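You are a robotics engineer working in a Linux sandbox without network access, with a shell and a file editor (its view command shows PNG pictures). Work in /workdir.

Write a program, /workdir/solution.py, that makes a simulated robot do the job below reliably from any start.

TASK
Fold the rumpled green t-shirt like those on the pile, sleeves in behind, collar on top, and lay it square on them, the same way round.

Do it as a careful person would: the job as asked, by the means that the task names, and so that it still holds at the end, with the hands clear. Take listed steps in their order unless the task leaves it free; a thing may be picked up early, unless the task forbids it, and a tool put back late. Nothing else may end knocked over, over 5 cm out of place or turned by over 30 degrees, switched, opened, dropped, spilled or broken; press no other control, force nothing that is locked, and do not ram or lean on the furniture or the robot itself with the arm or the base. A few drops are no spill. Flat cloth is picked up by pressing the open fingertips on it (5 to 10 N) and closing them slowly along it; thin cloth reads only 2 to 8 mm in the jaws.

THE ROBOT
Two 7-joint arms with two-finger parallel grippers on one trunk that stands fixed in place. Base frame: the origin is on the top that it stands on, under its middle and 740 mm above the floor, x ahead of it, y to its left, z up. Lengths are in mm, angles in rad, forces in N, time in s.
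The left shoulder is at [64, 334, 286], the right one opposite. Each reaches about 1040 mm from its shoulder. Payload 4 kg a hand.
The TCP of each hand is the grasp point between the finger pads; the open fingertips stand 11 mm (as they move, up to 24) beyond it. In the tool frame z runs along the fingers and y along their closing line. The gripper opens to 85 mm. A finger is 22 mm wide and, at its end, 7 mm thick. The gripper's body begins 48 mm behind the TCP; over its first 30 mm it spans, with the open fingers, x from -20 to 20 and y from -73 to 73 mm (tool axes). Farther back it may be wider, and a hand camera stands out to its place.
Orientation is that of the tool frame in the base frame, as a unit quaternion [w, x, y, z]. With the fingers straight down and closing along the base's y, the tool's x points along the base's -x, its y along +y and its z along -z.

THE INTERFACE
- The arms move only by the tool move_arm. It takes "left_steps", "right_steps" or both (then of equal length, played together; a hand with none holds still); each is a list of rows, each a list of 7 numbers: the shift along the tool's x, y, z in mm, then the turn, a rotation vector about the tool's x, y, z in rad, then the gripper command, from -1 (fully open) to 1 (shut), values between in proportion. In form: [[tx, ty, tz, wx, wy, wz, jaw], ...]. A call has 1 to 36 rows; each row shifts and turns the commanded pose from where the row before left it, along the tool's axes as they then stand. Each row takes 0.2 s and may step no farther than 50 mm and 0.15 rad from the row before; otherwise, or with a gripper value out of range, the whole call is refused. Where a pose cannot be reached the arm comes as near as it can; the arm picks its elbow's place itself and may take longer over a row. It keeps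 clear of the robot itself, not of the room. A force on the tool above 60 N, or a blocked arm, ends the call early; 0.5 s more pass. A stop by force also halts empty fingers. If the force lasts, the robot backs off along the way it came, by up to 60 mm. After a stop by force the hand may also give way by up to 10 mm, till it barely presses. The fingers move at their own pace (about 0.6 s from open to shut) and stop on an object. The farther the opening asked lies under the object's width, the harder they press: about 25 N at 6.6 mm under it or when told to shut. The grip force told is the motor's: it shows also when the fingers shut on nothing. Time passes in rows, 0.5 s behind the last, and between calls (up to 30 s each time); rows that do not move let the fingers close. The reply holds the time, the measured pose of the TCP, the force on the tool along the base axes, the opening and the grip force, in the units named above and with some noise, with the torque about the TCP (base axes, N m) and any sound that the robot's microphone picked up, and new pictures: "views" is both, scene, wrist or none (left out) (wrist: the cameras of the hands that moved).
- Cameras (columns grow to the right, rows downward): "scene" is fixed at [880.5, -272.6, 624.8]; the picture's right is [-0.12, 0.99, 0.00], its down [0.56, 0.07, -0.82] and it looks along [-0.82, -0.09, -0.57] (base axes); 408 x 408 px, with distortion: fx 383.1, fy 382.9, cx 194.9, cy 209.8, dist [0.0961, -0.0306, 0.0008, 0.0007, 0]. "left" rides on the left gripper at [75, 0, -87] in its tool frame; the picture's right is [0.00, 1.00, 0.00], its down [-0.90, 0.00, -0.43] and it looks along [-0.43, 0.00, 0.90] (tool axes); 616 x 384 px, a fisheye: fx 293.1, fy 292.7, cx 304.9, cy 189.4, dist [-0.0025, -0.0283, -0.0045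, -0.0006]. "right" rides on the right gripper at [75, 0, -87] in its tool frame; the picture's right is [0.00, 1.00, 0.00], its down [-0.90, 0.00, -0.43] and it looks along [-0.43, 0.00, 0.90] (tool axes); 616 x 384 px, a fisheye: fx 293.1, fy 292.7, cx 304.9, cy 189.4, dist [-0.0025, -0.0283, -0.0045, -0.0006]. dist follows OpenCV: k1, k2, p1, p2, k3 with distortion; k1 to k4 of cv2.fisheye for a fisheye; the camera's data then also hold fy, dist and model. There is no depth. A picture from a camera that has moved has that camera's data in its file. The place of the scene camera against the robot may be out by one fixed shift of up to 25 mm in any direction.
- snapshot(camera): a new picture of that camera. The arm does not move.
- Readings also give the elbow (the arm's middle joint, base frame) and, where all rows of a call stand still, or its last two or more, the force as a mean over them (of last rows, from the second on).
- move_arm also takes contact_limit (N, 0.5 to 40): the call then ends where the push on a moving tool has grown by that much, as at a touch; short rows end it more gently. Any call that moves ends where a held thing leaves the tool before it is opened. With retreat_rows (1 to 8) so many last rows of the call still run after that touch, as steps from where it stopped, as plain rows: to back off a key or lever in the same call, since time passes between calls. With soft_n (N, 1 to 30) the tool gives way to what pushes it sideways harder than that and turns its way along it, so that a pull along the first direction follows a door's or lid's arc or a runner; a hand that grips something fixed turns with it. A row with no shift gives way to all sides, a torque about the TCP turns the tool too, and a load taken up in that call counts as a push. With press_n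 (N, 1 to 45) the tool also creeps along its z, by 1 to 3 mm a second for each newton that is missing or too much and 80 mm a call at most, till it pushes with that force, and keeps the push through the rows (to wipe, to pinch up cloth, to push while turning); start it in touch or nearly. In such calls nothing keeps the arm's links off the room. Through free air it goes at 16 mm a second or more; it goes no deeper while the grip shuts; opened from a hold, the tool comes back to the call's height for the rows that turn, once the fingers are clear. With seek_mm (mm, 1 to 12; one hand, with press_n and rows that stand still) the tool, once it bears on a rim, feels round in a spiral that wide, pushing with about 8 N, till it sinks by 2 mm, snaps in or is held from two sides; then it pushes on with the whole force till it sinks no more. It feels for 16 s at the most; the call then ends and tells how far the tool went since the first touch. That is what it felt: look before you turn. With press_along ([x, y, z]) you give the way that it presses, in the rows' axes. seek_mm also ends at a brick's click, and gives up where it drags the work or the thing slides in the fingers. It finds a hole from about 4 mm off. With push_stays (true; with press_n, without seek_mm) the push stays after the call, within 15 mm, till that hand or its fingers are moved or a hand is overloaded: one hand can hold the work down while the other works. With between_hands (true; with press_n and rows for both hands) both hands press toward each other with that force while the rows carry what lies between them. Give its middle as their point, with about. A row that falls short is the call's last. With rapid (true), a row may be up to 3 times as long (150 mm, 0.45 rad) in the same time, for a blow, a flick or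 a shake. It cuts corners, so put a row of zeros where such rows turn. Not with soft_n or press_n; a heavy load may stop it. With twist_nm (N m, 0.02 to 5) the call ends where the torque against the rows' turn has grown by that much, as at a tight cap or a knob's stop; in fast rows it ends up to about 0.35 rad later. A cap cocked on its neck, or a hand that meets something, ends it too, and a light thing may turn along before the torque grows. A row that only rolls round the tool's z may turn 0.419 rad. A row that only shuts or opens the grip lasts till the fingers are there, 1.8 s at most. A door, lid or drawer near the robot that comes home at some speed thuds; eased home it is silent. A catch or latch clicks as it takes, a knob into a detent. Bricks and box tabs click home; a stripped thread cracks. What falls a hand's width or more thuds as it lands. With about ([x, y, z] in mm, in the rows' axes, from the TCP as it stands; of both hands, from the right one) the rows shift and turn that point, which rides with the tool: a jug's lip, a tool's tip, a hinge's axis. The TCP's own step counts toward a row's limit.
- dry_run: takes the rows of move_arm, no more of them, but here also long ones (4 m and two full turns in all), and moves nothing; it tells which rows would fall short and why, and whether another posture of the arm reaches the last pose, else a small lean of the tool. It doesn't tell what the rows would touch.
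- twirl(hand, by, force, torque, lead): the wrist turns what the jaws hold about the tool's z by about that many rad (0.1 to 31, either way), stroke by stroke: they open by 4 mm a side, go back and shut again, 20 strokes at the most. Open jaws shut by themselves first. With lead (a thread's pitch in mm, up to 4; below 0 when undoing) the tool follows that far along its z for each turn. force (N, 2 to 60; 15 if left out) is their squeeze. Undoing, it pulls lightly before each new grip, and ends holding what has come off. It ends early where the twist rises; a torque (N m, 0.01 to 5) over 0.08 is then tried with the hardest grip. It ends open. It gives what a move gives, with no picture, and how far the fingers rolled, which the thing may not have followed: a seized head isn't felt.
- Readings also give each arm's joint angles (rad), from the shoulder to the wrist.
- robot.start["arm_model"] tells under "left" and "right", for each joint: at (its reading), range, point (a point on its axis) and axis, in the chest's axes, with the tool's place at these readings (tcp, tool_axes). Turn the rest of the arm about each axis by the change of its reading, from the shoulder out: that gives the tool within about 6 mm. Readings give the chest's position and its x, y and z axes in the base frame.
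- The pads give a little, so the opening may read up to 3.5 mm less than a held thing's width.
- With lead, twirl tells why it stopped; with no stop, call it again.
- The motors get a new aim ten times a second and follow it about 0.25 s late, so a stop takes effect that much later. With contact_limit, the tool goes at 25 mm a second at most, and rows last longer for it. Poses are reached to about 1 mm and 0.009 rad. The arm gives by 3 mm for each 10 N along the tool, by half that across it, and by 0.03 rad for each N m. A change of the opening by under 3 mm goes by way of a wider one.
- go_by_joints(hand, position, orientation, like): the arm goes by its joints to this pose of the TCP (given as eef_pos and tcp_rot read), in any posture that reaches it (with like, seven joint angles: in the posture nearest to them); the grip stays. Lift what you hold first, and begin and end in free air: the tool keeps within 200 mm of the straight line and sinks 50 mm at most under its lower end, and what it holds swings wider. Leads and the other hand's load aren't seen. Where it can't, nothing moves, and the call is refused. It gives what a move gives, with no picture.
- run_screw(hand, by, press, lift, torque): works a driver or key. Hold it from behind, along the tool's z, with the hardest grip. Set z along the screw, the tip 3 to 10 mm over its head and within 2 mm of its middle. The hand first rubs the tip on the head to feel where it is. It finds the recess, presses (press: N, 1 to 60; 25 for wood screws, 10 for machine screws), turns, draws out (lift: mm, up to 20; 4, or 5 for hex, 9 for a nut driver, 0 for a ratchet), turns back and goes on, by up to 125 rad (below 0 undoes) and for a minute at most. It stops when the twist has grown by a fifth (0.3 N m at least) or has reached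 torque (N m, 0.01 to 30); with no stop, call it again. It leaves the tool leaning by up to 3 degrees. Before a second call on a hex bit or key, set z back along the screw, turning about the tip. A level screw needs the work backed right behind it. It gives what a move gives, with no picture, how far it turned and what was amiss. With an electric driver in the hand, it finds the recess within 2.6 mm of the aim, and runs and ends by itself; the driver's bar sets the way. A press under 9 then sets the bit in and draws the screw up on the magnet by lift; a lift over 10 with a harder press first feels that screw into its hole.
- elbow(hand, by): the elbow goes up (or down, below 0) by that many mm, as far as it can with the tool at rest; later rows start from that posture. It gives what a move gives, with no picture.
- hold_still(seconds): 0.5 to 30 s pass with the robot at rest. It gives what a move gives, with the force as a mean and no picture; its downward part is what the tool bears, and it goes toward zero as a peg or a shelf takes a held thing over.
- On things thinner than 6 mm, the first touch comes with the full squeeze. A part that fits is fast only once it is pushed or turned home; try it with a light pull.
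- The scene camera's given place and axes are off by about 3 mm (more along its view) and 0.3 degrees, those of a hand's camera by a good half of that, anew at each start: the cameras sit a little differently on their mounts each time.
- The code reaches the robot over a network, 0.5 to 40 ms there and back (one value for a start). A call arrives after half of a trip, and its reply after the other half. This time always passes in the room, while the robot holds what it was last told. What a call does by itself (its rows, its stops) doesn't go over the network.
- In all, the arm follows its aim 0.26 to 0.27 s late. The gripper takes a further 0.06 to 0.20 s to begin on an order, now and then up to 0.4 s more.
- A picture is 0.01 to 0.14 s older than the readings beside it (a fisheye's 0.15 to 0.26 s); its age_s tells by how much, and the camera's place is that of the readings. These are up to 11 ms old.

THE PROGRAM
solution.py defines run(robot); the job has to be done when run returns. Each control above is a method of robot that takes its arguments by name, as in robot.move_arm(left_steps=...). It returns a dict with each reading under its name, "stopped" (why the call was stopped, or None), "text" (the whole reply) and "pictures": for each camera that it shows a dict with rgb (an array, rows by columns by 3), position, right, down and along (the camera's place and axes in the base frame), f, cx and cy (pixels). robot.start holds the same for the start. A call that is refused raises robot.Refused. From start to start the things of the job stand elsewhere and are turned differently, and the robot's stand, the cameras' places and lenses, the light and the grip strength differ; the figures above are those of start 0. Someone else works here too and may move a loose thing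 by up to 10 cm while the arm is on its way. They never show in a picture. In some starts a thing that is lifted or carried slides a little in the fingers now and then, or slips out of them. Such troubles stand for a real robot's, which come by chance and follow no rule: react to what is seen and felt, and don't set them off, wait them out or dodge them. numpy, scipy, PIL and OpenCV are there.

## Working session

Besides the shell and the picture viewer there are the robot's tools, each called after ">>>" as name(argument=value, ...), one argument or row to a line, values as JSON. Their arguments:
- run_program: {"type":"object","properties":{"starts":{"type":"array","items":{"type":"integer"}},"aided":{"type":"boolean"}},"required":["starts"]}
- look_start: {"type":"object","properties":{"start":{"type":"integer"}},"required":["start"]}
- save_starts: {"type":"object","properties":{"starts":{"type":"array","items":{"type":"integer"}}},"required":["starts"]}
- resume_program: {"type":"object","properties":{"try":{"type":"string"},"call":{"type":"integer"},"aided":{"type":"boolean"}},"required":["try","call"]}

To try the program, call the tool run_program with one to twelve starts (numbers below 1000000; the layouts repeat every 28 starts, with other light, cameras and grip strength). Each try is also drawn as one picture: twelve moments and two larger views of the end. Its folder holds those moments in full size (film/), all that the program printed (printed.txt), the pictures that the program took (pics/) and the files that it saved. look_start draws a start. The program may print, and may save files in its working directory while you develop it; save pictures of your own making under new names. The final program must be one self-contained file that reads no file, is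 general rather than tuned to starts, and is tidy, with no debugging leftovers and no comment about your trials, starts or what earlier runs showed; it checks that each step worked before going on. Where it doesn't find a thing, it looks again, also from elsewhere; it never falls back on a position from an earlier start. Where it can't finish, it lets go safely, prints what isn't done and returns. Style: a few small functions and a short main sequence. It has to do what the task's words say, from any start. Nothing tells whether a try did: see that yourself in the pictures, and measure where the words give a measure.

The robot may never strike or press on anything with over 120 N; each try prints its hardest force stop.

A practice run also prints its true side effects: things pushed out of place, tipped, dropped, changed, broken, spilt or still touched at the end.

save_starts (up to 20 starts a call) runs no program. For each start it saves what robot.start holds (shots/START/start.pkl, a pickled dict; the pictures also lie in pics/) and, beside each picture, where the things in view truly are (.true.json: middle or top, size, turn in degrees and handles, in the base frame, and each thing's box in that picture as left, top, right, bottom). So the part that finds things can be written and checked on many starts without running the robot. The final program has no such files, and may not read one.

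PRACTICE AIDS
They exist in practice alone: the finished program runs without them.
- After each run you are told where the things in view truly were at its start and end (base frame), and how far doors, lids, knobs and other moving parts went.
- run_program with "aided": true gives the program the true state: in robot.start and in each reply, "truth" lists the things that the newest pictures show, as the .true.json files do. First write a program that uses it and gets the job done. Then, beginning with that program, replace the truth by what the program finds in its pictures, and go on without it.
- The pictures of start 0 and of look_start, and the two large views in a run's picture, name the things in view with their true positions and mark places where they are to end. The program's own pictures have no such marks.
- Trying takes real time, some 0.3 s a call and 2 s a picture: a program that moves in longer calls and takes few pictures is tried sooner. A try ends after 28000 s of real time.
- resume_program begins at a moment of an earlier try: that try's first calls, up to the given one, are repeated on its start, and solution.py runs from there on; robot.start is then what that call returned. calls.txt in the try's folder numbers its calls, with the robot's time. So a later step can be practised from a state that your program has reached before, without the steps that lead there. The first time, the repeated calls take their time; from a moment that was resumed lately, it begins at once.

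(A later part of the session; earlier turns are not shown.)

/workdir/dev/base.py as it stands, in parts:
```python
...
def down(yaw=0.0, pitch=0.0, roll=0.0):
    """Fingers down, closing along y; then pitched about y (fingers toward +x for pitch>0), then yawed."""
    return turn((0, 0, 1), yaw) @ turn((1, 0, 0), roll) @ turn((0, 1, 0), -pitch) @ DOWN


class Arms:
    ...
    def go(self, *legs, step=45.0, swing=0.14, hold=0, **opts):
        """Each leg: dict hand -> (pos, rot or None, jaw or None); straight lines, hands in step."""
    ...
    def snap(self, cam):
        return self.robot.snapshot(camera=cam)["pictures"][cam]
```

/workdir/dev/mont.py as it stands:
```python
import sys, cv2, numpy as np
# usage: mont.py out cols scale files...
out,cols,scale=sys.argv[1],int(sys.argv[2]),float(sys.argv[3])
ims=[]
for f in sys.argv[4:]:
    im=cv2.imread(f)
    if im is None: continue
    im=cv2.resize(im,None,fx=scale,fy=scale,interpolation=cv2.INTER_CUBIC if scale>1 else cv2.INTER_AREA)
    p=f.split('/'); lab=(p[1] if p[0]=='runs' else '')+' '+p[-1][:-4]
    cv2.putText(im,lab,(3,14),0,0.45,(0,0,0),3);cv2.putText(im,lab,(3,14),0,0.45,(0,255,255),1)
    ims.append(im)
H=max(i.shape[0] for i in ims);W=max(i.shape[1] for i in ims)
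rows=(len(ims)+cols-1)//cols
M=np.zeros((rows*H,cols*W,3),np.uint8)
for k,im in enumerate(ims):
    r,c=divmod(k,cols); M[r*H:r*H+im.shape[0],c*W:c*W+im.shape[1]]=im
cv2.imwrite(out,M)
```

View /workdir/dev/v.png

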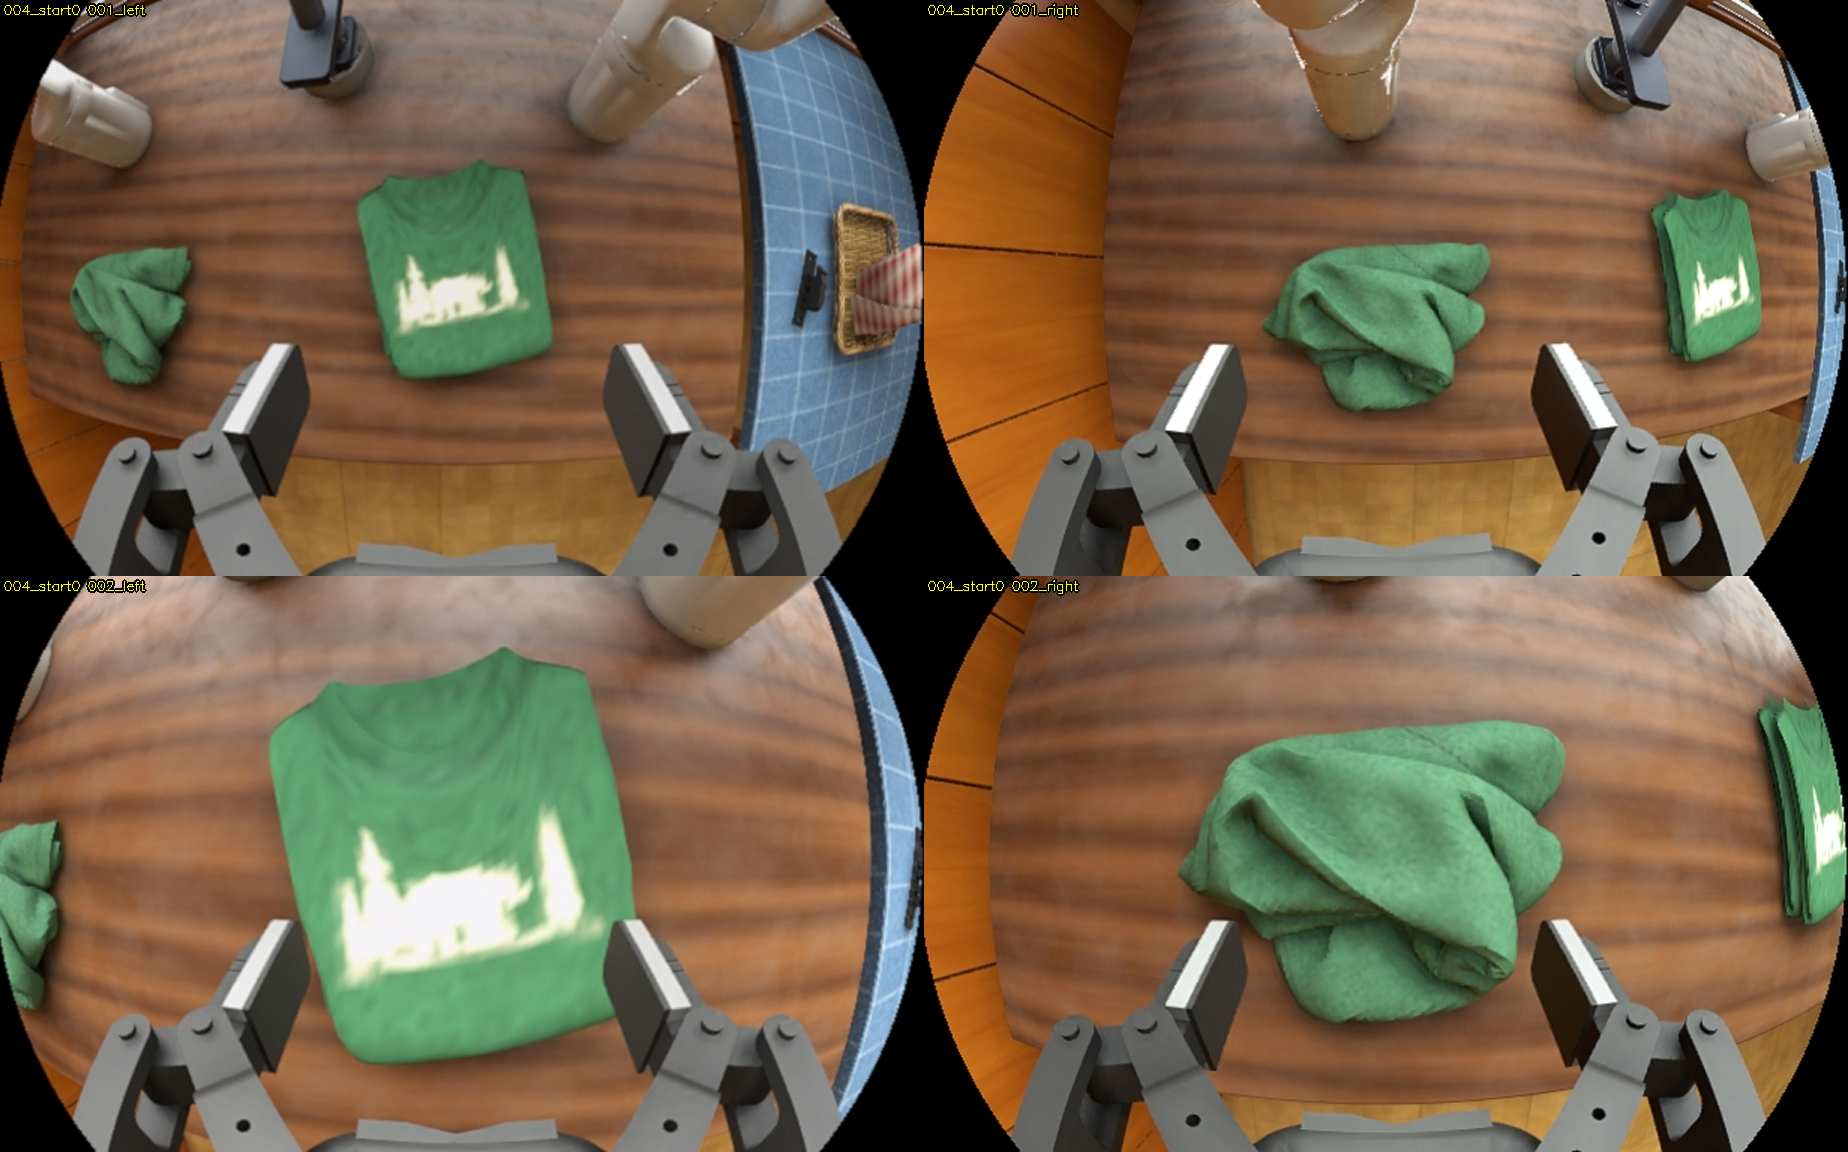

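```bash
cd /workdir; cat > dev/geo.py <<'E'
import numpy as np, cv2, json
def load(path):
    c=json.load(open(path+'.json'))
    c={k:(np.array(v,float) if isinstance(v,list) else v) for k,v in c.items()}
    c['rgb']=cv2.imread(path+'.png')[...,::-1].copy()
    return c
def project(c,P):
    d=np.asarray(P,float)-c['position']
    x,y,z=d@c['right'],d@c['down'],d@c['along']
    k=c['dist']
    if c['model']=='fisheye':
        r=np.hypot(x,y)+1e-9; t=np.arctan2(r,z); t2=t*t
        s=t*(1+t2*(k[0]+t2*(k[1]+t2*(k[2]+t2*k[3]))))/r
        u,v=x*s,y*s; ok=t<1.17
    else:
        ok=z>1; z=np.maximum(z,1); a,b=x/z,y/z; r2=a*a+b*b; ok&=r2<1
        g=1+r2*(k[0]+r2*(k[1]+r2*k[4]))
        u=a*g+2*k[2]*a*b+k[3]*(r2+2*a*a); v=b*g+k[2]*(r2+2*b*b)+2*k[3]*a*b
    u=np.where(ok,c['f']*u+c['cx'],-9); v=np.where(ok,c['fy']*v+c['cy'],-9)
    return np.stack([u,v],-1)
def ray(c,uv):
    uv=np.asarray(uv,float).reshape(-1,1,2)
    K=np.array([[c['f'],0,c['cx']],[0,c['fy'],c['cy']],[0,0,1]])
    n=(cv2.fisheye.undistortPoints(uv,K,c['dist']) if c['model']=='fisheye' else cv2.undistortPoints(uv,K,c['dist']))[:,0]
    d=n[:,:1]*c['right']+n[:,1:]*c['down']+c['along']
    return d/np.linalg.norm(d,axis=1,keepdims=True)
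def onz(c,uv,z=0):
    d=ray(c,uv); return c['position']+d*((z-c['position'][2])/d[:,2:])
def ortho(c,z=0,x=(-250,750),y=(-900,800),res=1.0,grid=True):
    X,Y=np.meshgrid(np.arange(*x,res),np.arange(*y,res),indexing='ij')
    uv=project(c,np.stack([X,Y,0*X+z],-1)).astype(np.float32)
    im=cv2.remap(c['rgb'],uv[...,0],uv[...,1],cv2.INTER_CUBIC)
    if grid:
        for gx in range(-1000,1500,100):
            for gy in range(-1500,1500,100):
                p=(int((gy-y[0])/res),int((gx-x[0])/res))
                cv2.drawMarker(im,p,(0,255,255),cv2.MARKER_CROSS,5,1)
            cv2.putText(im,str(gx),(0,int((gx-x[0])/res)+4),0,0.4,(0,255,255),1)
        for gy in range(-1500,1500,100): cv2.putText(im,str(gy),(int((gy-y[0])/res)-12,12),0,0.4,(0,255,255),1)
    return im
E
python3 -c "
import sys; sys.path.insert(0,'dev')
from geo import *
a=ortho(load('runs/004_start0/pics/003_left'),res=1.6);b=ortho(load('runs/004_start0/pics/003_right'),res=1.6)
cv2.imwrite('dev/v.png',np.vstack([a,b])[...,::-1])"
cat > dev/e2.py <<'E'
def run(robot):
    A = Arms(robot)
    A.go({'left': ([400,200,300], down(0,0)), 'right': ([300,-300,150], down(0,0))}, hold=1)
    A.go({'right': ([300,-300,40],)}, hold=1)
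    A.go({'right': (None,None,1),'rows':5}, hold=3, views='scene')
    A.go({'right': ([380,-250,600],)}, hold=3, views='scene')
    print(A.state['text'], A.state.get('truth'))
    A.go({'left': ([400,200,350], down(np.pi/2,-0.9))}, hold=1, views='both')
    print(A.state['text'], A.state.get('truth'))
E
cat dev/base.py dev/e2.py > solution.py
```

```text
(no output)
```

View /workdir/dev/v.png

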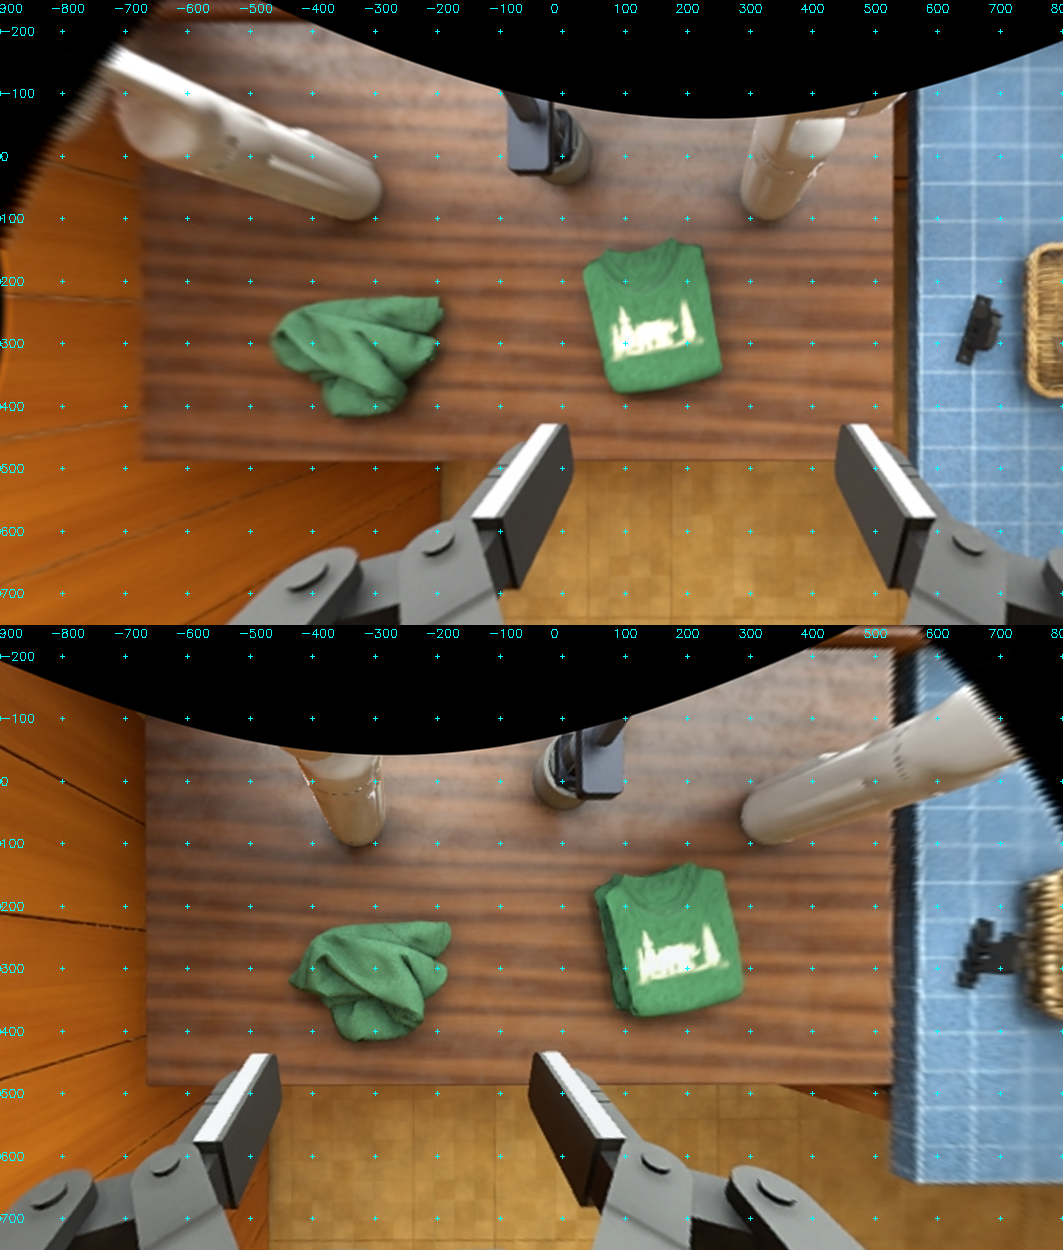

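>>> run_program(
  starts=[0],
  aided=true,
)

```text
start 0: the program ran to its end; ended at 16 s after 5 calls; force stops 0; side effects: bear tee is still touched; picture: runs/005_start0/film.png
truly, at the start (base frame, mm): green t-shirt middle [309.0, -297.0, 26.0]; folded green t-shirt middle [257.0, 152.0, 31.0], turned 101.0 degrees; folded green t-shirt middle [246.0, 140.0, 10.0], turned 98.0 degrees
truly, at the end (base frame, mm): green t-shirt middle [373.0, -249.0, 485.0]; folded green t-shirt middle [257.0, 152.0, 31.0], turned 101.0 degrees; folded green t-shirt middle [246.0, 140.0, 10.0], turned 98.0 degrees
 1.716, 0.023, 1.271, 2.758]
left_elbow: [123.8, 321.4, 703.3]
right_eef_pos: [367.5, -253.7, 533.8]
right_tcp_rot: [0.004, 0.001, 1.0, 0.003]
right_ft_force: [0.2, -0.8, -0.4]
right_moment: [-0.01, -0.02, -0.05]
right_gripper_width: 14.0
right_grip_force: 20.5
right_joint angles: [1.401, 0.218, 1.611, 1.07, -0.253, 2.059, -3.056]
right_elbow: [88.0, -232.3, 694.3]
right hand out of reach, approached as far as the arm can: row 12 (row 12: joint 6, 7 at its end (1 is at the shoulder); short by 22.0 mm and 0.017 rad)
right joints allow a turn about the tool's z of: [0.0, -6.283]
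chest position: [0.1, -0.1, 285.8]
chest axes: [[1.0, 0.0, 0.0], [0.0, 1.0, 0.0], [0.0, 0.0, 1.0]] [{'name': 'green t-shirt', 'centre': [373.0, -249.0, 485.0], 'corners': [[464.0, -280.0, 417.0], [437.0, -193.0, 493.0], [286.0, -242.0, 482.0], [329.0, -324.0, 448.0]], 'top_z': 551.0}, {'name': 'folded green t-shirt', 'centre': [257.0, 152.0, 31.0], 'size': [189.0, 229.0, 21.0], 'yaw': 101.0, 'tilt': 0, 'foot_top_z': [21.0, 42.0]}, {'name': 'folded green t-shirt', 'centre': [246.0, 140.0, 10.0], 'size': [189.0, 229.0, 21.0], 'yaw': 98.0, 'tilt': 0, 'foot_top_z': [-2.0, 22.0]}]
move 14 rt 37.5 clk 16.2  l [399.7, 199.4, 350.5] w85.2 F[0.2, -0.9, -1.3]
clock: 16.2
left_eef_pos: [399.7, 199.4, 350.5]
left_tcp_rot: [0.306, 0.638, -0.636, 0.308]
left_ft_force: [0.2, -0.9, -1.3]
left_moment: [-0.03, 0.02, 0.0]
left_gripper_width: 85.2
left_grip_force: 0.0
left_joint angles: [-0.164, 0.197, 0.188, 1.894, -0.864, 1.508, 2.19]
left_elbow: [143.1, 349.5, 699.7]
right_eef_pos: [367.6, -253.5, 533.8]
right_tcp_rot: [0.004, 0.001, 1.0, 0.002]
right_ft_force: [0.2, -1.1, -0.6]
right_moment: [0.05, 0.05, -0.02]
right_gripper_width: 14.0
right_grip_force: 20.6
right_joint angles: [1.403, 0.218, 1.613, 1.072, -0.253, 2.059, -3.056]
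right_elbow: [88.0, -232.3, 694.3]
left joints allow a turn about the tool's z of: [0.873, -5.236]
chest position: [0.1, -0.1, 285.8]
chest axes: [[1.0, 0.0, 0.0], [0.0, 1.0, 0.0], [0.0, 0.0, 1.0]] [{'name': 'green t-shirt', 'centre': [373.0, -249.0, 485.0], 'corners': [[465.0, -279.0, 417.0], [437.0, -193.0, 493.0], [290.0, -233.0, 487.0], [329.0, -324.0, 449.0]], 'top_z': 551.0}, {'name': 'folded green t-shirt', 'centre': [257.0, 152.0, 31.0], 'size': [189.0, 229.0, 21.0], 'yaw': 101.0, 'tilt': 0, 'foot_top_z': [21.0, 42.0]}, {'name': 'folded green t-shirt', 'centre': [246.0, 140.0, 10.0], 'size': [189.0, 229.0, 21.0], 'yaw': 98.0, 'tilt': 0, 'foot_top_z': [-2.0, 22.0]}]
```

```bash
cd /workdir; grep ^move runs/005_start0/printed.txt; P=runs/005_start0/pics; ls $P; python3 dev/mont.py dev/v.png 2 1.5 $P/00[1-9]*.png
```

```text
move 9 rt 1.8 clk 3.4  l [400.0, 201.3, 299.9] w85.2 F[0.4, -0.7, -0.1] r [299.8, -299.5, 151.2] w85.0 F[0.0, -0.5, -0.9]
move 4 rt 5.8 clk 4.8  r [299.8, -301.3, 40.9] w85.0 F[0.5, 0.0, 0.9]
move 8 rt 53.2 clk 8.6  r [300.0, -301.3, 41.9] w14.7 F[-0.1, -0.6, 7.3]
move 16 rt 72.6 clk 12.9  r [367.5, -253.7, 533.8] w14.0 F[0.2, -0.8, -0.4]
move 14 rt 37.5 clk 16.2  l [399.7, 199.4, 350.5] w85.2 F[0.2, -0.9, -1.3]
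000_left.json
000_left.png
000_right.json
000_right.png
000_scene.json
000_scene.png
003_scene.json
003_scene.png
004_scene.json
004_scene.png
005_left.json
005_left.png
005_scene.json
005_scene.png
```

View /workdir/dev/v.png

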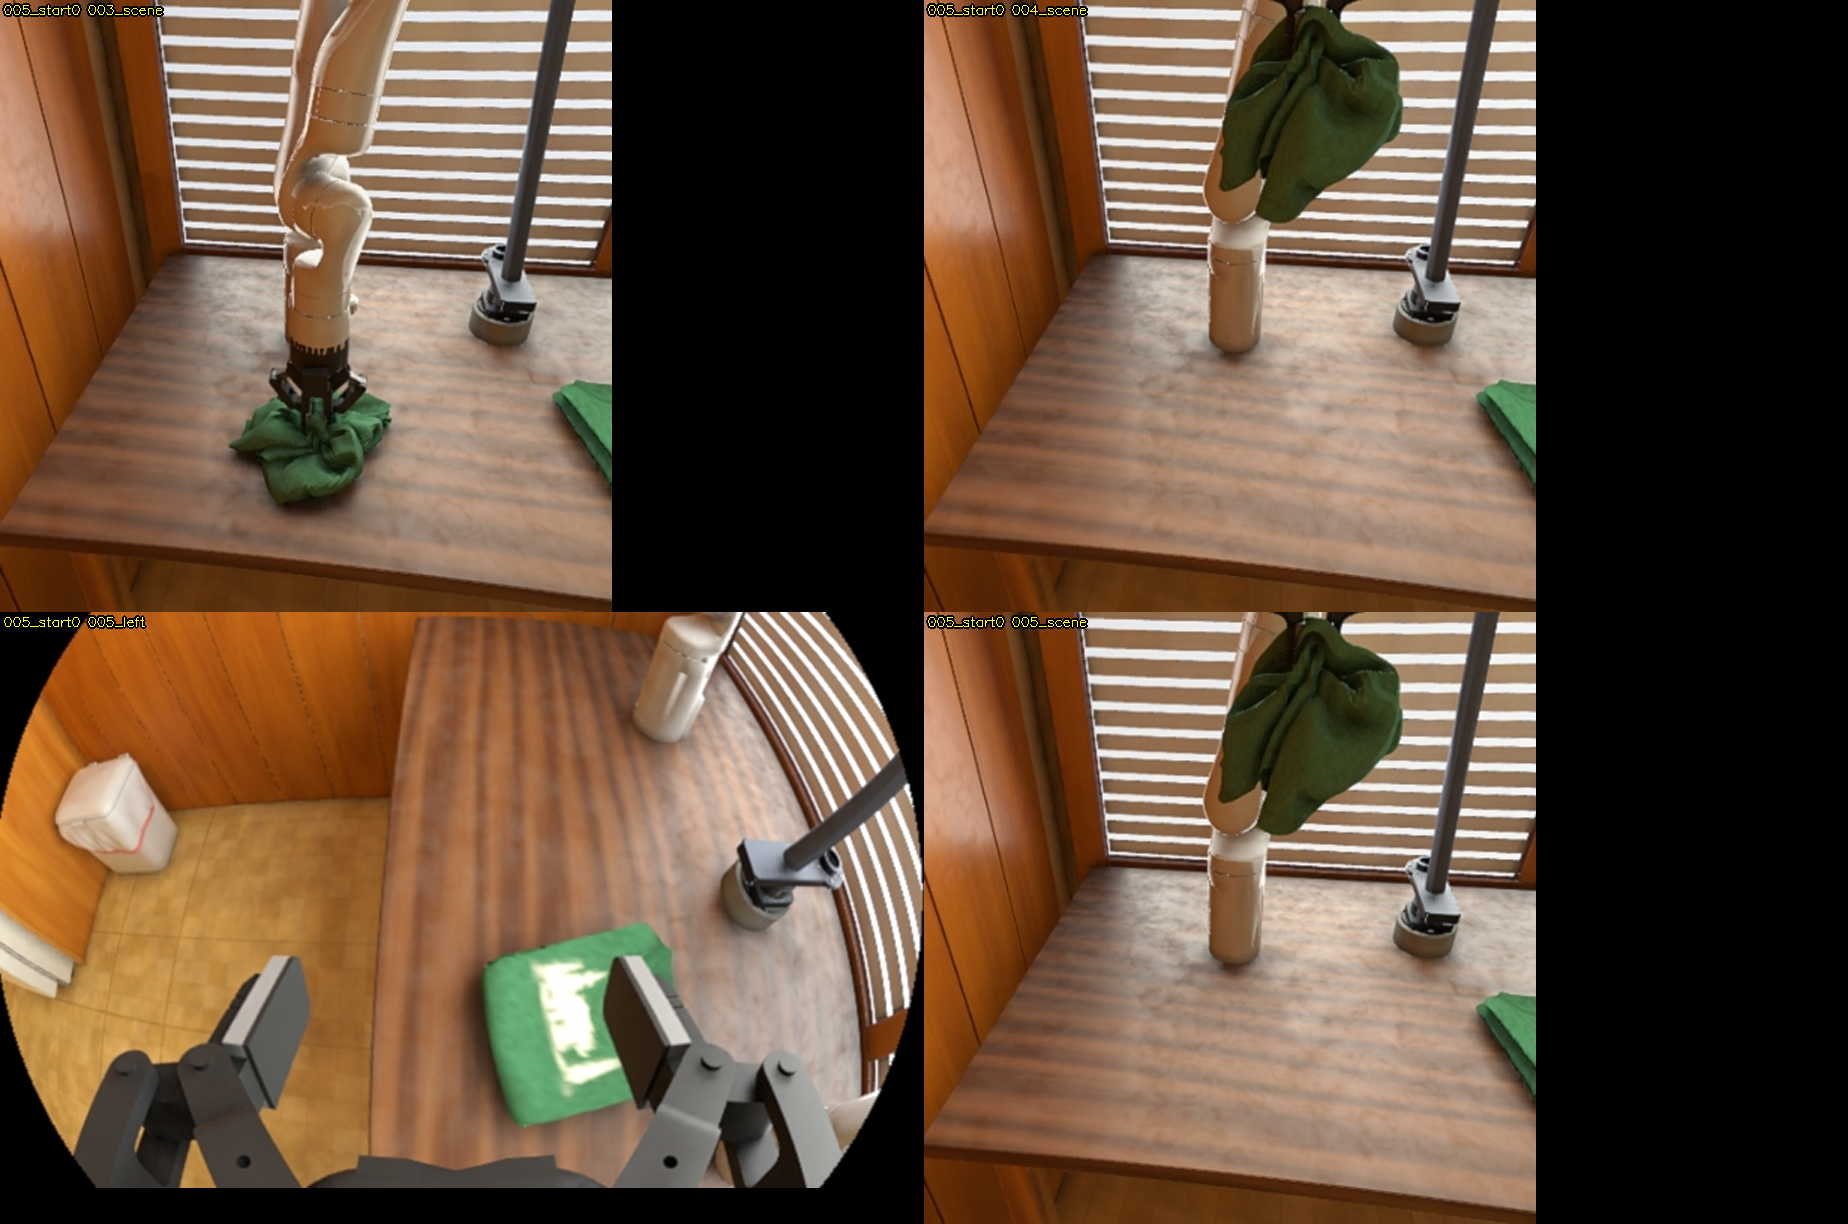

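```bash
cd /workdir; cat > dev/kin.py <<'E'
import pickle, numpy as np
from scipy.spatial.transform import Rotation as Rot
from scipy.optimize import least_squares
import sys; sys.path.insert(0,'/workdir/dev')
from base import down, turn
S=pickle.load(open('/workdir/shots/0/start.pkl','rb'))
CH=np.array([0,0,285.8])
def rod(a,t):
    K=np.array([[0,-a[2],a[1]],[a[2],0,-a[0]],[-a[1],a[0],0]])
    return np.eye(3)+np.sin(t)*K+(1-np.cos(t))*K@K
class Arm:
    def __init__(s,h):
        m=S['arm_model'][h]; s.at=np.array(m['at']); s.rng=np.array(m['range']); s.pt=np.array(m['point'])+CH
        s.ax=np.array(m['axis']); s.ax/=np.linalg.norm(s.ax,axis=1,keepdims=True); s.tcp=np.array(m['tcp'])+CH; s.R=np.array(m['tool_axes']).T
    def fk(s,q):
        R=np.eye(3); t=np.zeros(3); P=[];Z=[]
        for i in range(7):
            P.append(R@s.pt[i]+t); Z.append(R@s.ax[i])
            r=rod(s.ax[i],q[i]-s.at[i]); t=R@(s.pt[i]-r@s.pt[i])+t; R=R@r
        return R@s.tcp+t,R@s.R,np.array(P),np.array(Z)
    def ik(s,p,R,q0,it=60):
        q=np.array(q0,float)
        for _ in range(it):
            x,X,P,Z=s.fk(q)
            e=np.r_[(p-x)/300,Rot.from_matrix(R@X.T).as_rotvec()]
            if np.abs(e).max()<1e-3: break
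            J=np.vstack([np.cross(Z,x-P).T/300,Z.T])
            free=np.ones(7,bool)
            for k in range(3):
                Jf=J*free
                dq=Jf.T@np.linalg.solve(Jf@Jf.T+2e-3*np.eye(6),e)
                hit=((q+dq<s.rng[:,0])&(q<=s.rng[:,0]+1e-6))|((q+dq>s.rng[:,1])&(q>=s.rng[:,1]-1e-6))
                if not (hit&free).any(): break
                free&=~hit
            dq*=min(1,0.3/max(np.abs(dq).max(),1e-9))
            q=np.clip(q+dq,s.rng[:,0],s.rng[:,1])
        x,X,P,Z=s.fk(q)
        return q,np.linalg.norm(p-x),Rot.from_matrix(R@X.T).magnitude()
    def path(s,poses,q0=None):
        q=s.at if q0 is None else q0
        x,X=s.fk(q)[:2]; out=[]
        for p,R in poses:
            p=np.array(p,float); w=Rot.from_matrix(X.T@R).as_rotvec(); n=int(max(np.linalg.norm(p-x)/50,np.linalg.norm(w)/.15))+1; worst=0
            for f in np.arange(1,n+1)/n:
                q,e,a=s.ik(x+(p-x)*f,X@Rot.from_rotvec(w*f).as_matrix(),q); worst=max(worst,e+300*a)
            out.append((q,e,a,worst)); x,X=p,R
        return out
ARM={h:Arm(h) for h in ('left','right')}
if __name__=='__main__':
    np.set_printoptions(precision=2,suppress=True,linewidth=150)
    print(ARM['left'].fk([0.278, 0.253, -0.225, 1.433, -0.157, 1.847, 2.621])[0])
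    for yaw in (0,):
      for pitch in (0,0.4,0.8,1.2,1.57):
        print('pitch',pitch)
        for z in (900,800,700,600,500,400,300,200,100,15):
            print(z,[int(ARM['left'].path([((400,100,300),down(yaw,pitch)),((x,0,z),down(yaw,pitch))])[-1][1]) for x in range(150,900,50)])
E
python3 dev/kin.py
```

```text
[300.62 150.86 379.65]
pitch 0
900 [168, 168, 170, 171, 175, 181, 190, 200, 210, 220, 227, 235, 245, 256, 269]
800 [123, 123, 122, 123, 125, 130, 137, 149, 161, 174, 186, 195, 206, 218, 232]
700 [78, 78, 79, 78, 80, 83, 90, 100, 114, 128, 142, 156, 169, 182, 197]
600 [31, 32, 33, 36, 36, 41, 47, 56, 72, 86, 103, 119, 133, 148, 164]
500 [0, 0, 0, 0, 0, 3, 11, 21, 33, 48, 66, 83, 100, 117, 135]
400 [0, 0, 0, 0, 0, 0, 0, 0, 0, 15, 33, 53, 71, 90, 109]
300 [0, 0, 0, 0, 0, 0, 0, 0, 0, 0, 7, 27, 48, 68, 88]
200 [0, 0, 0, 0, 0, 0, 0, 0, 0, 0, 0, 9, 30, 51, 72]
100 [0, 0, 0, 0, 0, 0, 0, 0, 0, 0, 0, 0, 19, 40, 62]
15 [0, 0, 0, 0, 0, 0, 0, 0, 0, 0, 0, 0, 14, 36, 59]
pitch 0.4
900 [130, 130, 128, 131, 136, 141, 146, 150, 155, 161, 169, 178, 188, 201, 215]
800 [64, 75, 80, 79, 82, 89, 95, 103, 111, 118, 127, 137, 149, 162, 176]
700 [19, 26, 34, 34, 36, 42, 47, 48, 66, 76, 87, 99, 111, 125, 140]
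600 [6, 1, 0, 0, 0, 0, 4, 21, 23, 35, 48, 62, 76, 91, 108]
500 [0, 0, 0, 0, 0, 0, 0, 0, 0, 0, 13, 28, 44, 61, 79]
400 [0, 0, 0, 0, 0, 0, 0, 0, 0, 0, 0, 0, 16, 34, 53]
300 [0, 0, 0, 0, 0, 0, 0, 0, 0, 0, 0, 0, 0, 13, 33]
200 [0, 0, 0, 0, 0, 0, 0, 0, 0, 0, 0, 0, 0, 0, 18]
100 [0, 0, 0, 0, 0, 0, 0, 0, 0, 0, 0, 0, 0, 0, 8]
15 [0, 0, 0, 0, 0, 0, 0, 0, 0, 0, 0, 0, 0, 0, 5]
pitch 0.8
900 [92, 90, 88, 87, 86, 87, 89, 92, 97, 104, 112, 122, 134, 147, 163]
800 [40, 39, 39, 37, 37, 40, 43, 48, 54, 62, 71, 81, 93, 107, 123]
700 [9, 1, 0, 0, 0, 0, 0, 4, 12, 21, 31, 43, 56, 70, 86]
600 [0, 0, 0, 0, 0, 0, 0, 0, 0, 0, 0, 7, 21, 36, 53]
500 [0, 0, 0, 0, 0, 0, 0, 0, 0, 0, 0, 0, 0, 7, 24]
400 [0, 0, 0, 0, 0, 0, 0, 0, 0, 0, 0, 0, 0, 0, 0]
300 [0, 0, 0, 0, 0, 0, 0, 0, 0, 0, 0, 0, 0, 0, 0]
200 [0, 0, 0, 0, 0, 0, 0, 0, 0, 0, 0, 0, 0, 0, 0]
100 [0, 0, 0, 0, 0, 0, 0, 0, 0, 0, 0, 0, 0, 0, 0]
15 [0, 0, 0, 0, 0, 0, 0, 0, 0, 0, 0, 0, 0, 0, 0]
pitch 1.2
900 [47, 40, 35, 32, 31, 31, 33, 37, 42, 49, 57, 68, 81, 96, 114]
800 [1, 0, 0, 0, 0, 0, 0, 0, 0, 7, 16, 27, 39, 54, 71]
700 [0, 0, 0, 0, 0, 0, 0, 0, 0, 0, 0, 0, 2, 16, 33]
600 [0, 0, 0, 0, 0, 0, 0, 0, 0, 0, 0, 0, 0, 0, 0]
500 [0, 0, 0, 0, 0, 0, 0, 0, 0, 0, 0, 0, 0, 0, 0]
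400 [0, 0, 0, 0, 0, 0, 0, 0, 0, 0, 0, 0, 0, 0, 0]
300 [0, 0, 0, 0, 0, 0, 0, 0, 0, 0, 0, 0, 0, 0, 0]
200 [0, 0, 0, 0, 0, 0, 0, 0, 0, 0, 0, 0, 0, 0, 0]
100 [0, 0, 0, 0, 0, 0, 0, 0, 0, 0, 0, 0, 0, 0, 0]
15 [0, 0, 0, 0, 0, 0, 0, 0, 0, 0, 0, 0, 0, 0, 0]
pitch 1.57
900 [0, 0, 0, 0, 0, 0, 0, 0, 0, 0, 8, 20, 34, 51, 71]
800 [0, 0, 0, 0, 0, 0, 0, 0, 0, 0, 0, 0, 0, 7, 26]
700 [0, 0, 0, 0, 0, 0, 0, 0, 0, 0, 0, 0, 0, 0, 0]
600 [0, 0, 0, 0, 0, 0, 0, 0, 0, 0, 0, 0, 0, 0, 0]
500 [0, 0, 0, 0, 0, 0, 0, 0, 0, 0, 0, 0, 0, 0, 0]
400 [0, 0, 0, 0, 0, 0, 0, 0, 0, 0, 0, 0, 0, 0, 0]
300 [0, 0, 0, 0, 0, 0, 0, 0, 0, 0, 0, 0, 0, 0, 0]
200 [0, 0, 0, 0, 0, 0, 0, 0, 0, 0, 0, 0, 0, 0, 0]
100 [0, 0, 0, 0, 0, 0, 0, 0, 0, 0, 0, 0, 0, 0, 0]
15 [0, 0, 0, 0, 0, 0, 0, 0, 0, 0, 0, 0, 0, 0, 0]
```

```bash
cd /workdir; python3 -c "
import sys; sys.path.insert(0,'dev')
from geo import *
a=ortho(load('runs/004_start0/pics/002_right'),z=15,x=(190,450),y=(-470,-160),res=.35);b=ortho(load('runs/004_start0/pics/001_right'),z=15,x=(190,450),y=(-470,-160),res=.35)
cv2.imwrite('dev/v.png',np.hstack([a,b])[...,::-1])"
```

```text
(no output)
```

View /workdir/dev/v.png

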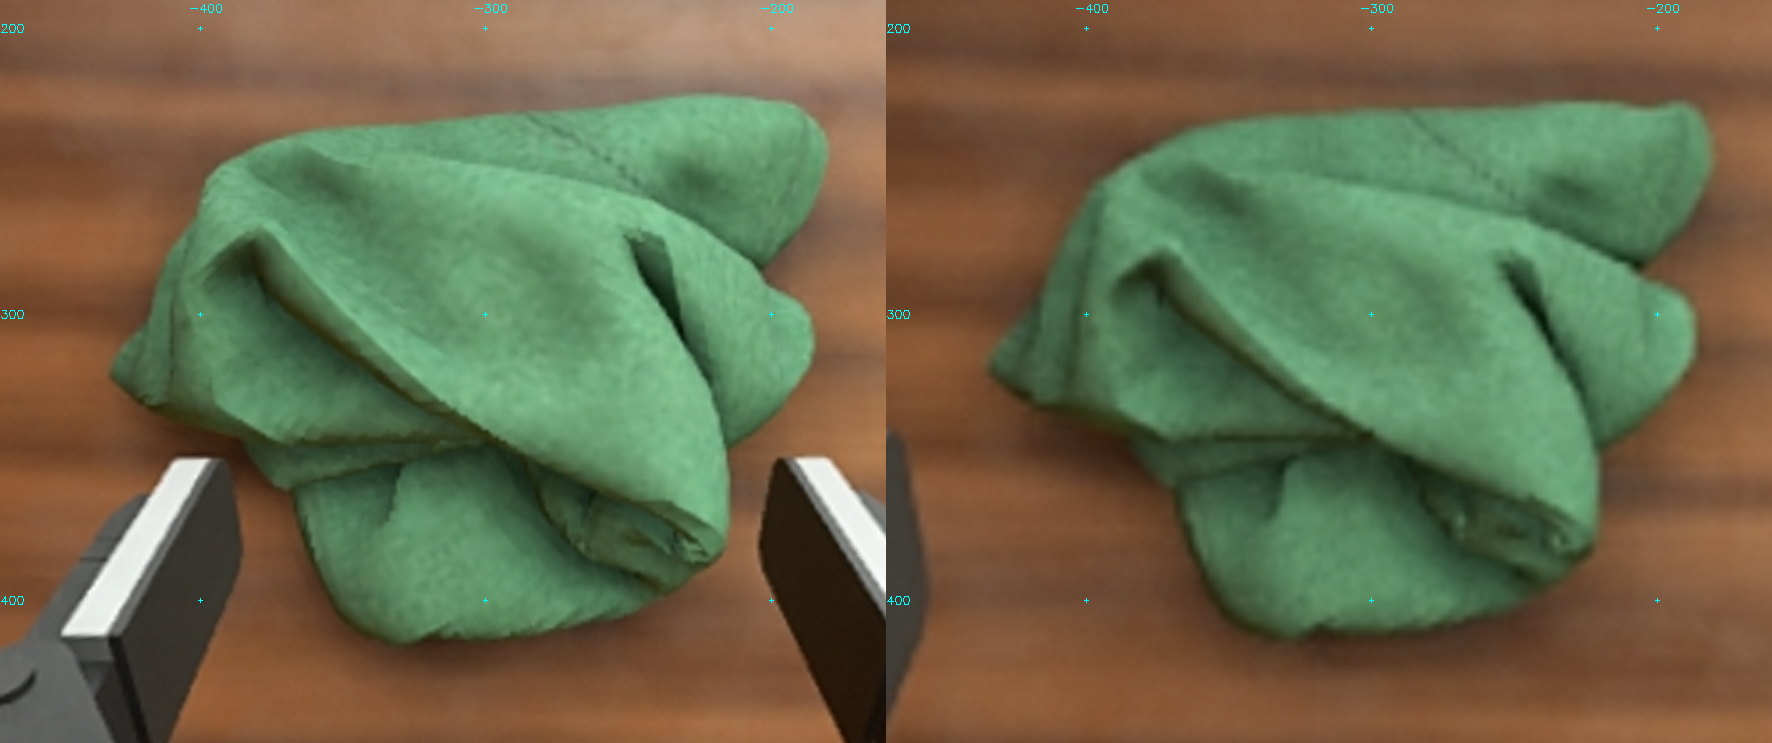

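```bash
cd /workdir; cat > dev/e3.py <<'E'
import os
def run(robot):
    k = int(os.getcwd().split('start')[-1])//28
    print('t0', time.ctime())
    A = Arms(robot)
    x, y, yaw = [(243,-203,1.57),(310,-200,1.57),(320,-418,1.57),(398,-330,0.0)][k]
    A.go({'left': ([400,250,480], down(np.pi/2,-1.5)), 'right': ([x,y,100], down(yaw,0), -0.4)}, hold=1)
    A.go({'right': ([x,y,30],)}, hold=1)
    A.go({'right': ([x,y,5],), 'step':5}, contact_limit=5)
    A.go({'right': (None,None,1),'rows':5}, hold=2, press_n=7, views='wrist')
    A.go({'right': ([x,y,300],)}, {'right': ([380,-250,400],down(0.3,0.3))}, {'right': ([380,-250,720],down(0.3,1.1))}, views='scene')
    print(A.state.get('truth'))
    A.snap('left')
    A.go({'right': ([330,-50,450],down(0.3,0.3))}, {'right': ([320,-250,220],down(0.3,0))}, {'right': ([300,-520,30],down(0.3,0))}, views='scene')
    A.go({'right': (None,None,-0.6),'rows':3},{'right': ([300,-520,200],), 'left': ([380,-150,400],down(0,-0.3))}, hold=1, views='both')
    print(A.state.get('truth'))
    print('t1', time.ctime())
E
cat dev/base.py dev/e3.py > solution.py
```

```text
(no output)
```

>>> run_program(
  starts=[0,28,56,84],
  aided=true,
)

```text
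start 0: the program ran to its end; ended at 36 s after 8 calls; force stops 0; side effects: none; picture: runs/006_start0/film.png
truly, at the start (base frame, mm): green t-shirt middle [309.0, -297.0, 26.0]; folded green t-shirt middle [257.0, 152.0, 31.0], turned 101.0 degrees; folded green t-shirt middle [246.0, 140.0, 10.0], turned 98.0 degrees
truly, at the end (base frame, mm): green t-shirt middle [300.0, -307.0, 12.0]
t0 Mon Dec 21 17:58:24 2026
move 16 rt 2.5 clk 3.8  l [399.8, 248.8, 480.5] w85.2 F[0.7, -0.5, -0.2] r [243.8, -205.1, 101.0] w59.2 F[-0.4, -0.6, -0.1]
move 3 rt 4.3 clk 6.2  r [246.9, -199.7, 43.4] w59.2 F[0.0, -0.2, 0.2]
move 8 rt 4.6 clk 7.2  r [246.7, -199.2, 39.1] w59.2 F[-0.5, -0.6, 1.3]
move 7 rt 55.4 clk 18.4  r [248.0, -198.7, 30.4] w22.1 F[0.0, -0.4, 0.4]
move 24 rt 35.2 clk 24.1  r [373.9, -250.8, 720.8] w3.7 F[0.7, 0.1, -0.2]
[{'name': 'green t-shirt', 'centre': [400.0, -244.0, 469.0], 'corners': [[451.0, -162.0, 351.0], [410.0, -166.0, 354.0], [328.0, -288.0, 372.0], [443.0, -324.0, 349.0]], 'top_z': 728.0}]
move 23 rt 32.4 clk 29.7  r [306.3, -519.0, 28.5] w4.1 F[-1.4, 1.4, 6.5]
move 18 rt 26.5 clk 35.5  l [382.6, -108.1, 409.7] w85.2 F[-0.3, -0.1, 0.2] r [298.0, -518.8, 187.7] w69.0 F[0.1, 0.2, 0.5]
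[{'name': 'green t-shirt', 'centre': [300.0, -307.0, 12.0], 'corners': [[320.0, -516.0, 8.0], [349.0, -129.0, 9.0], [183.0, -180.0, 7.0], [280.0, -520.0, 9.0]], 'top_z': 36.0}]
t1 Mon Dec 21 18:01:07 2026

start 28: the program ran to its end; ended at 32 s after 8 calls; force stops 0; side effects: none; picture: runs/006_start28/film.png
truly, at the start (base frame, mm): green t-shirt middle [309.0, -297.0, 26.0]; folded green t-shirt middle [257.0, 152.0, 31.0], turned 101.0 degrees; folded green t-shirt middle [246.0, 140.0, 10.0], turned 98.0 degrees
truly, at the end (base frame, mm): green t-shirt middle [273.0, -383.0, 19.0]
t0 Mon Dec 21 17:58:24 2026
move 16 rt 2.6 clk 4.3  l [399.6, 250.5, 480.0] w85.4 F[0.2, -0.8, 0.1] r [309.8, -200.7, 98.6] w59.4 F[-0.8, -0.3, 0.3]
move 3 rt 4.1 clk 5.5  r [310.5, -200.4, 29.9] w59.4 F[-0.5, -0.5, 0.1]
move 5 rt 7.5 clk 6.7 stopped in row 4 (right hand): the force on the tool changed by as much as was asked; the commanded pose now lies on the row's line, as far along as the tool got r [310.0, -199.4, 22.3] w59.4 F[0.5, -0.1, 2.1]
move 7 rt 48.2 clk 14.8  r [309.2, -199.6, 26.9] w6.4 F[-2.5, 0.5, 6.9]
move 25 rt 41.0 clk 20.4  r [376.1, -253.6, 721.0] w5.0 F[0.6, -0.4, -0.5]
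[{'name': 'green t-shirt', 'centre': [375.0, -252.0, 540.0], 'corners': [[457.0, -275.0, 579.0], [403.0, -174.0, 533.0], [292.0, -240.0, 429.0], [386.0, -341.0, 422.0]], 'top_z': 730.0}]
move 23 rt 34.8 clk 26.0  r [300.4, -519.7, 29.3] w5.0 F[0.3, 1.6, 4.6]
move 18 rt 24.8 clk 31.9  l [380.3, -111.1, 407.1] w85.4 F[0.8, 0.0, 0.9] r [299.8, -519.5, 186.6] w68.3 F[0.2, -0.2, -0.5]
[{'name': 'green t-shirt', 'centre': [273.0, -383.0, 19.0], 'corners': [[376.0, -428.0, 15.0], [284.0, -179.0, 12.0], [223.0, -204.0, 3.0], [258.0, -533.0, 27.0]], 'top_z': 51.0}]
t1 Mon Dec 21 18:01:09 2026

start 56: the program ran to its end; ended at 32 s after 8 calls; force stops 0; side effects: none; picture: runs/006_start56/film.png
truly, at the start (base frame, mm): green t-shirt middle [309.0, -297.0, 26.0]; folded green t-shirt middle [257.0, 152.0, 31.0], turned 101.0 degrees
truly, at the end (base frame, mm): green t-shirt middle [345.0, -338.0, 17.0]
t0 Mon Dec 21 17:58:24 2026
move 16 rt 3.0 clk 4.3  l [401.6, 248.7, 478.8] w85.2 F[1.1, -0.3, -0.3] r [320.8, -418.8, 99.9] w59.1 F[-0.2, 0.1, -0.5]
move 3 rt 3.7 clk 5.4  r [318.1, -417.9, 31.2] w59.1 F[-1.5, 0.0, 0.3]
move 6 rt 7.4 clk 6.8 stopped in row 4 (right hand): the force on the tool changed by as much as was asked; the commanded pose now lies on the row's line, as far along as the tool got r [319.8, -417.4, 21.5] w59.7 F[1.2, 0.6, 2.6]
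move 7 rt 47.6 clk 15.1  r [320.0, -416.4, 26.4] w4.4 F[-1.1, -0.6, 8.5]
move 25 rt 34.3 clk 20.8  r [380.3, -250.3, 720.9] w4.4 F[-0.4, -0.2, -0.9]
[{'name': 'green t-shirt', 'centre': [417.0, -234.0, 564.0], 'corners': [[499.0, -248.0, 422.0], [397.0, -134.0, 474.0], [334.0, -231.0, 478.0], [447.0, -312.0, 576.0]], 'top_z': 748.0}]
move 23 rt 32.5 clk 26.4  r [301.6, -519.4, 25.9] w4.4 F[0.2, 1.2, 4.8]
move 18 rt 20.9 clk 32.1  l [380.6, -111.4, 406.3] w85.2 F[0.4, 0.1, 0.2] r [294.8, -518.5, 187.5] w68.5 F[-0.4, -0.5, -0.2]
[{'name': 'green t-shirt', 'centre': [345.0, -338.0, 17.0], 'corners': [[358.0, -512.0, 11.0], [406.0, -114.0, 5.0], [365.0, -129.0, 9.0], [279.0, -530.0, 8.0]], 'top_z': 51.0}]
t1 Mon Dec 21 18:00:55 2026

start 84: the program ran to its end; ended at 31 s after 8 calls; force stops 0; side effects: none; picture: runs/006_start84/film.png
truly, at the start (base frame, mm): green t-shirt middle [309.0, -297.0, 26.0]; folded green t-shirt middle [257.0, 152.0, 31.0], turned 101.0 degrees; folded green t-shirt middle [246.0, 140.0, 10.0], turned 98.0 degrees
truly, at the end (base frame, mm): green t-shirt middle [280.0, -342.0, 14.0]
t0 Mon Dec 21 17:58:24 2026
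move 16 rt 2.5 clk 3.8  l [400.3, 251.4, 479.1] w84.9 F[0.6, -0.1, 0.0] r [396.5, -329.1, 99.3] w60.0 F[0.6, -0.3, 0.3]
move 3 rt 3.8 clk 5.0  r [397.8, -329.6, 29.5] w60.0 F[-0.2, 0.3, -0.1]
move 5 rt 6.8 clk 6.2 stopped in row 4 (right hand): the force on the tool changed by as much as was asked; the commanded pose now lies on the row's line, as far along as the tool got r [398.6, -329.4, 24.2] w59.1 F[-0.6, -0.7, 4.0]
move 7 rt 56.2 clk 14.2  r [399.1, -329.1, 29.5] w7.3 F[0.7, 1.9, 7.0]
move 18 rt 44.7 clk 20.6  r [383.4, -245.3, 714.7] w6.8 F[0.5, 0.3, -0.9]
[{'name': 'green t-shirt', 'centre': [409.0, -233.0, 499.0], 'corners': [[462.0, -284.0, 345.0], [459.0, -183.0, 344.0], [330.0, -219.0, 377.0], [359.0, -296.0, 612.0]], 'top_z': 728.0}]
move 23 rt 30.8 clk 25.9  r [299.1, -520.1, 31.7] w6.8 F[-0.2, 0.8, 0.7]
move 18 rt 21.5 clk 31.1  l [382.0, -112.0, 406.7] w84.9 F[-0.7, -0.2, -0.2] r [300.0, -518.4, 186.2] w68.4 F[0.4, 0.3, -0.6]
[{'name': 'green t-shirt', 'centre': [280.0, -342.0, 14.0], 'corners': [[365.0, -185.0, 16.0], [270.0, -166.0, 17.0], [212.0, -503.0, 12.0], [314.0, -536.0, 11.0]], 'top_z': 45.0}]
t1 Mon Dec 21 18:01:12 2026
```

```bash
cd /workdir; ls runs/006_start0/pics | grep png; F=""; for s in 0 28 56 84; do P=runs/006_start$s/pics; F="$F $P/004_right.png $P/006_left.png $P/008_left.png"; done; python3 dev/mont.py dev/v.png 3 1 $F
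```

```text
000_left.png
000_right.png
000_scene.png
005_right.png
007_scene.png
008_left.png
009_scene.png
010_left.png
010_right.png
010_scene.png[ WARN:0@0.034] global loadsave.cpp:275 findDecoder imread_('runs/006_start0/pics/004_right.png'): can't open/read file: check file path/integrity
[ WARN:0@0.034] global loadsave.cpp:275 findDecoder imread_('runs/006_start0/pics/006_left.png'): can't open/read file: check file path/integrity
[ WARN:0@0.052] global loadsave.cpp:275 findDecoder imread_('runs/006_start28/pics/004_right.png'): can't open/read file: check file path/integrity
[ WARN:0@0.052] global loadsave.cpp:275 findDecoder imread_('runs/006_start28/pics/006_left.png'): can't open/read file: check file path/integrity
[ WARN:0@0.067] global loadsave.cpp:275 findDecoder imread_('runs/006_start56/pics/004_right.png'): can't open/read file: check file path/integrity
[ WARN:0@0.067] global loadsave.cpp:275 findDecoder imread_('runs/006_start56/pics/006_left.png'): can't open/read file: check file path/integrity
[ WARN:0@0.082] global loadsave.cpp:275 findDecoder imread_('runs/006_start84/pics/004_right.png'): can't open/read file: check file path/integrity
[ WARN:0@0.082] global loadsave.cpp:275 findDecoder imread_('runs/006_start84/pics/006_left.png'): can't open/read file: check file path/integrity
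```

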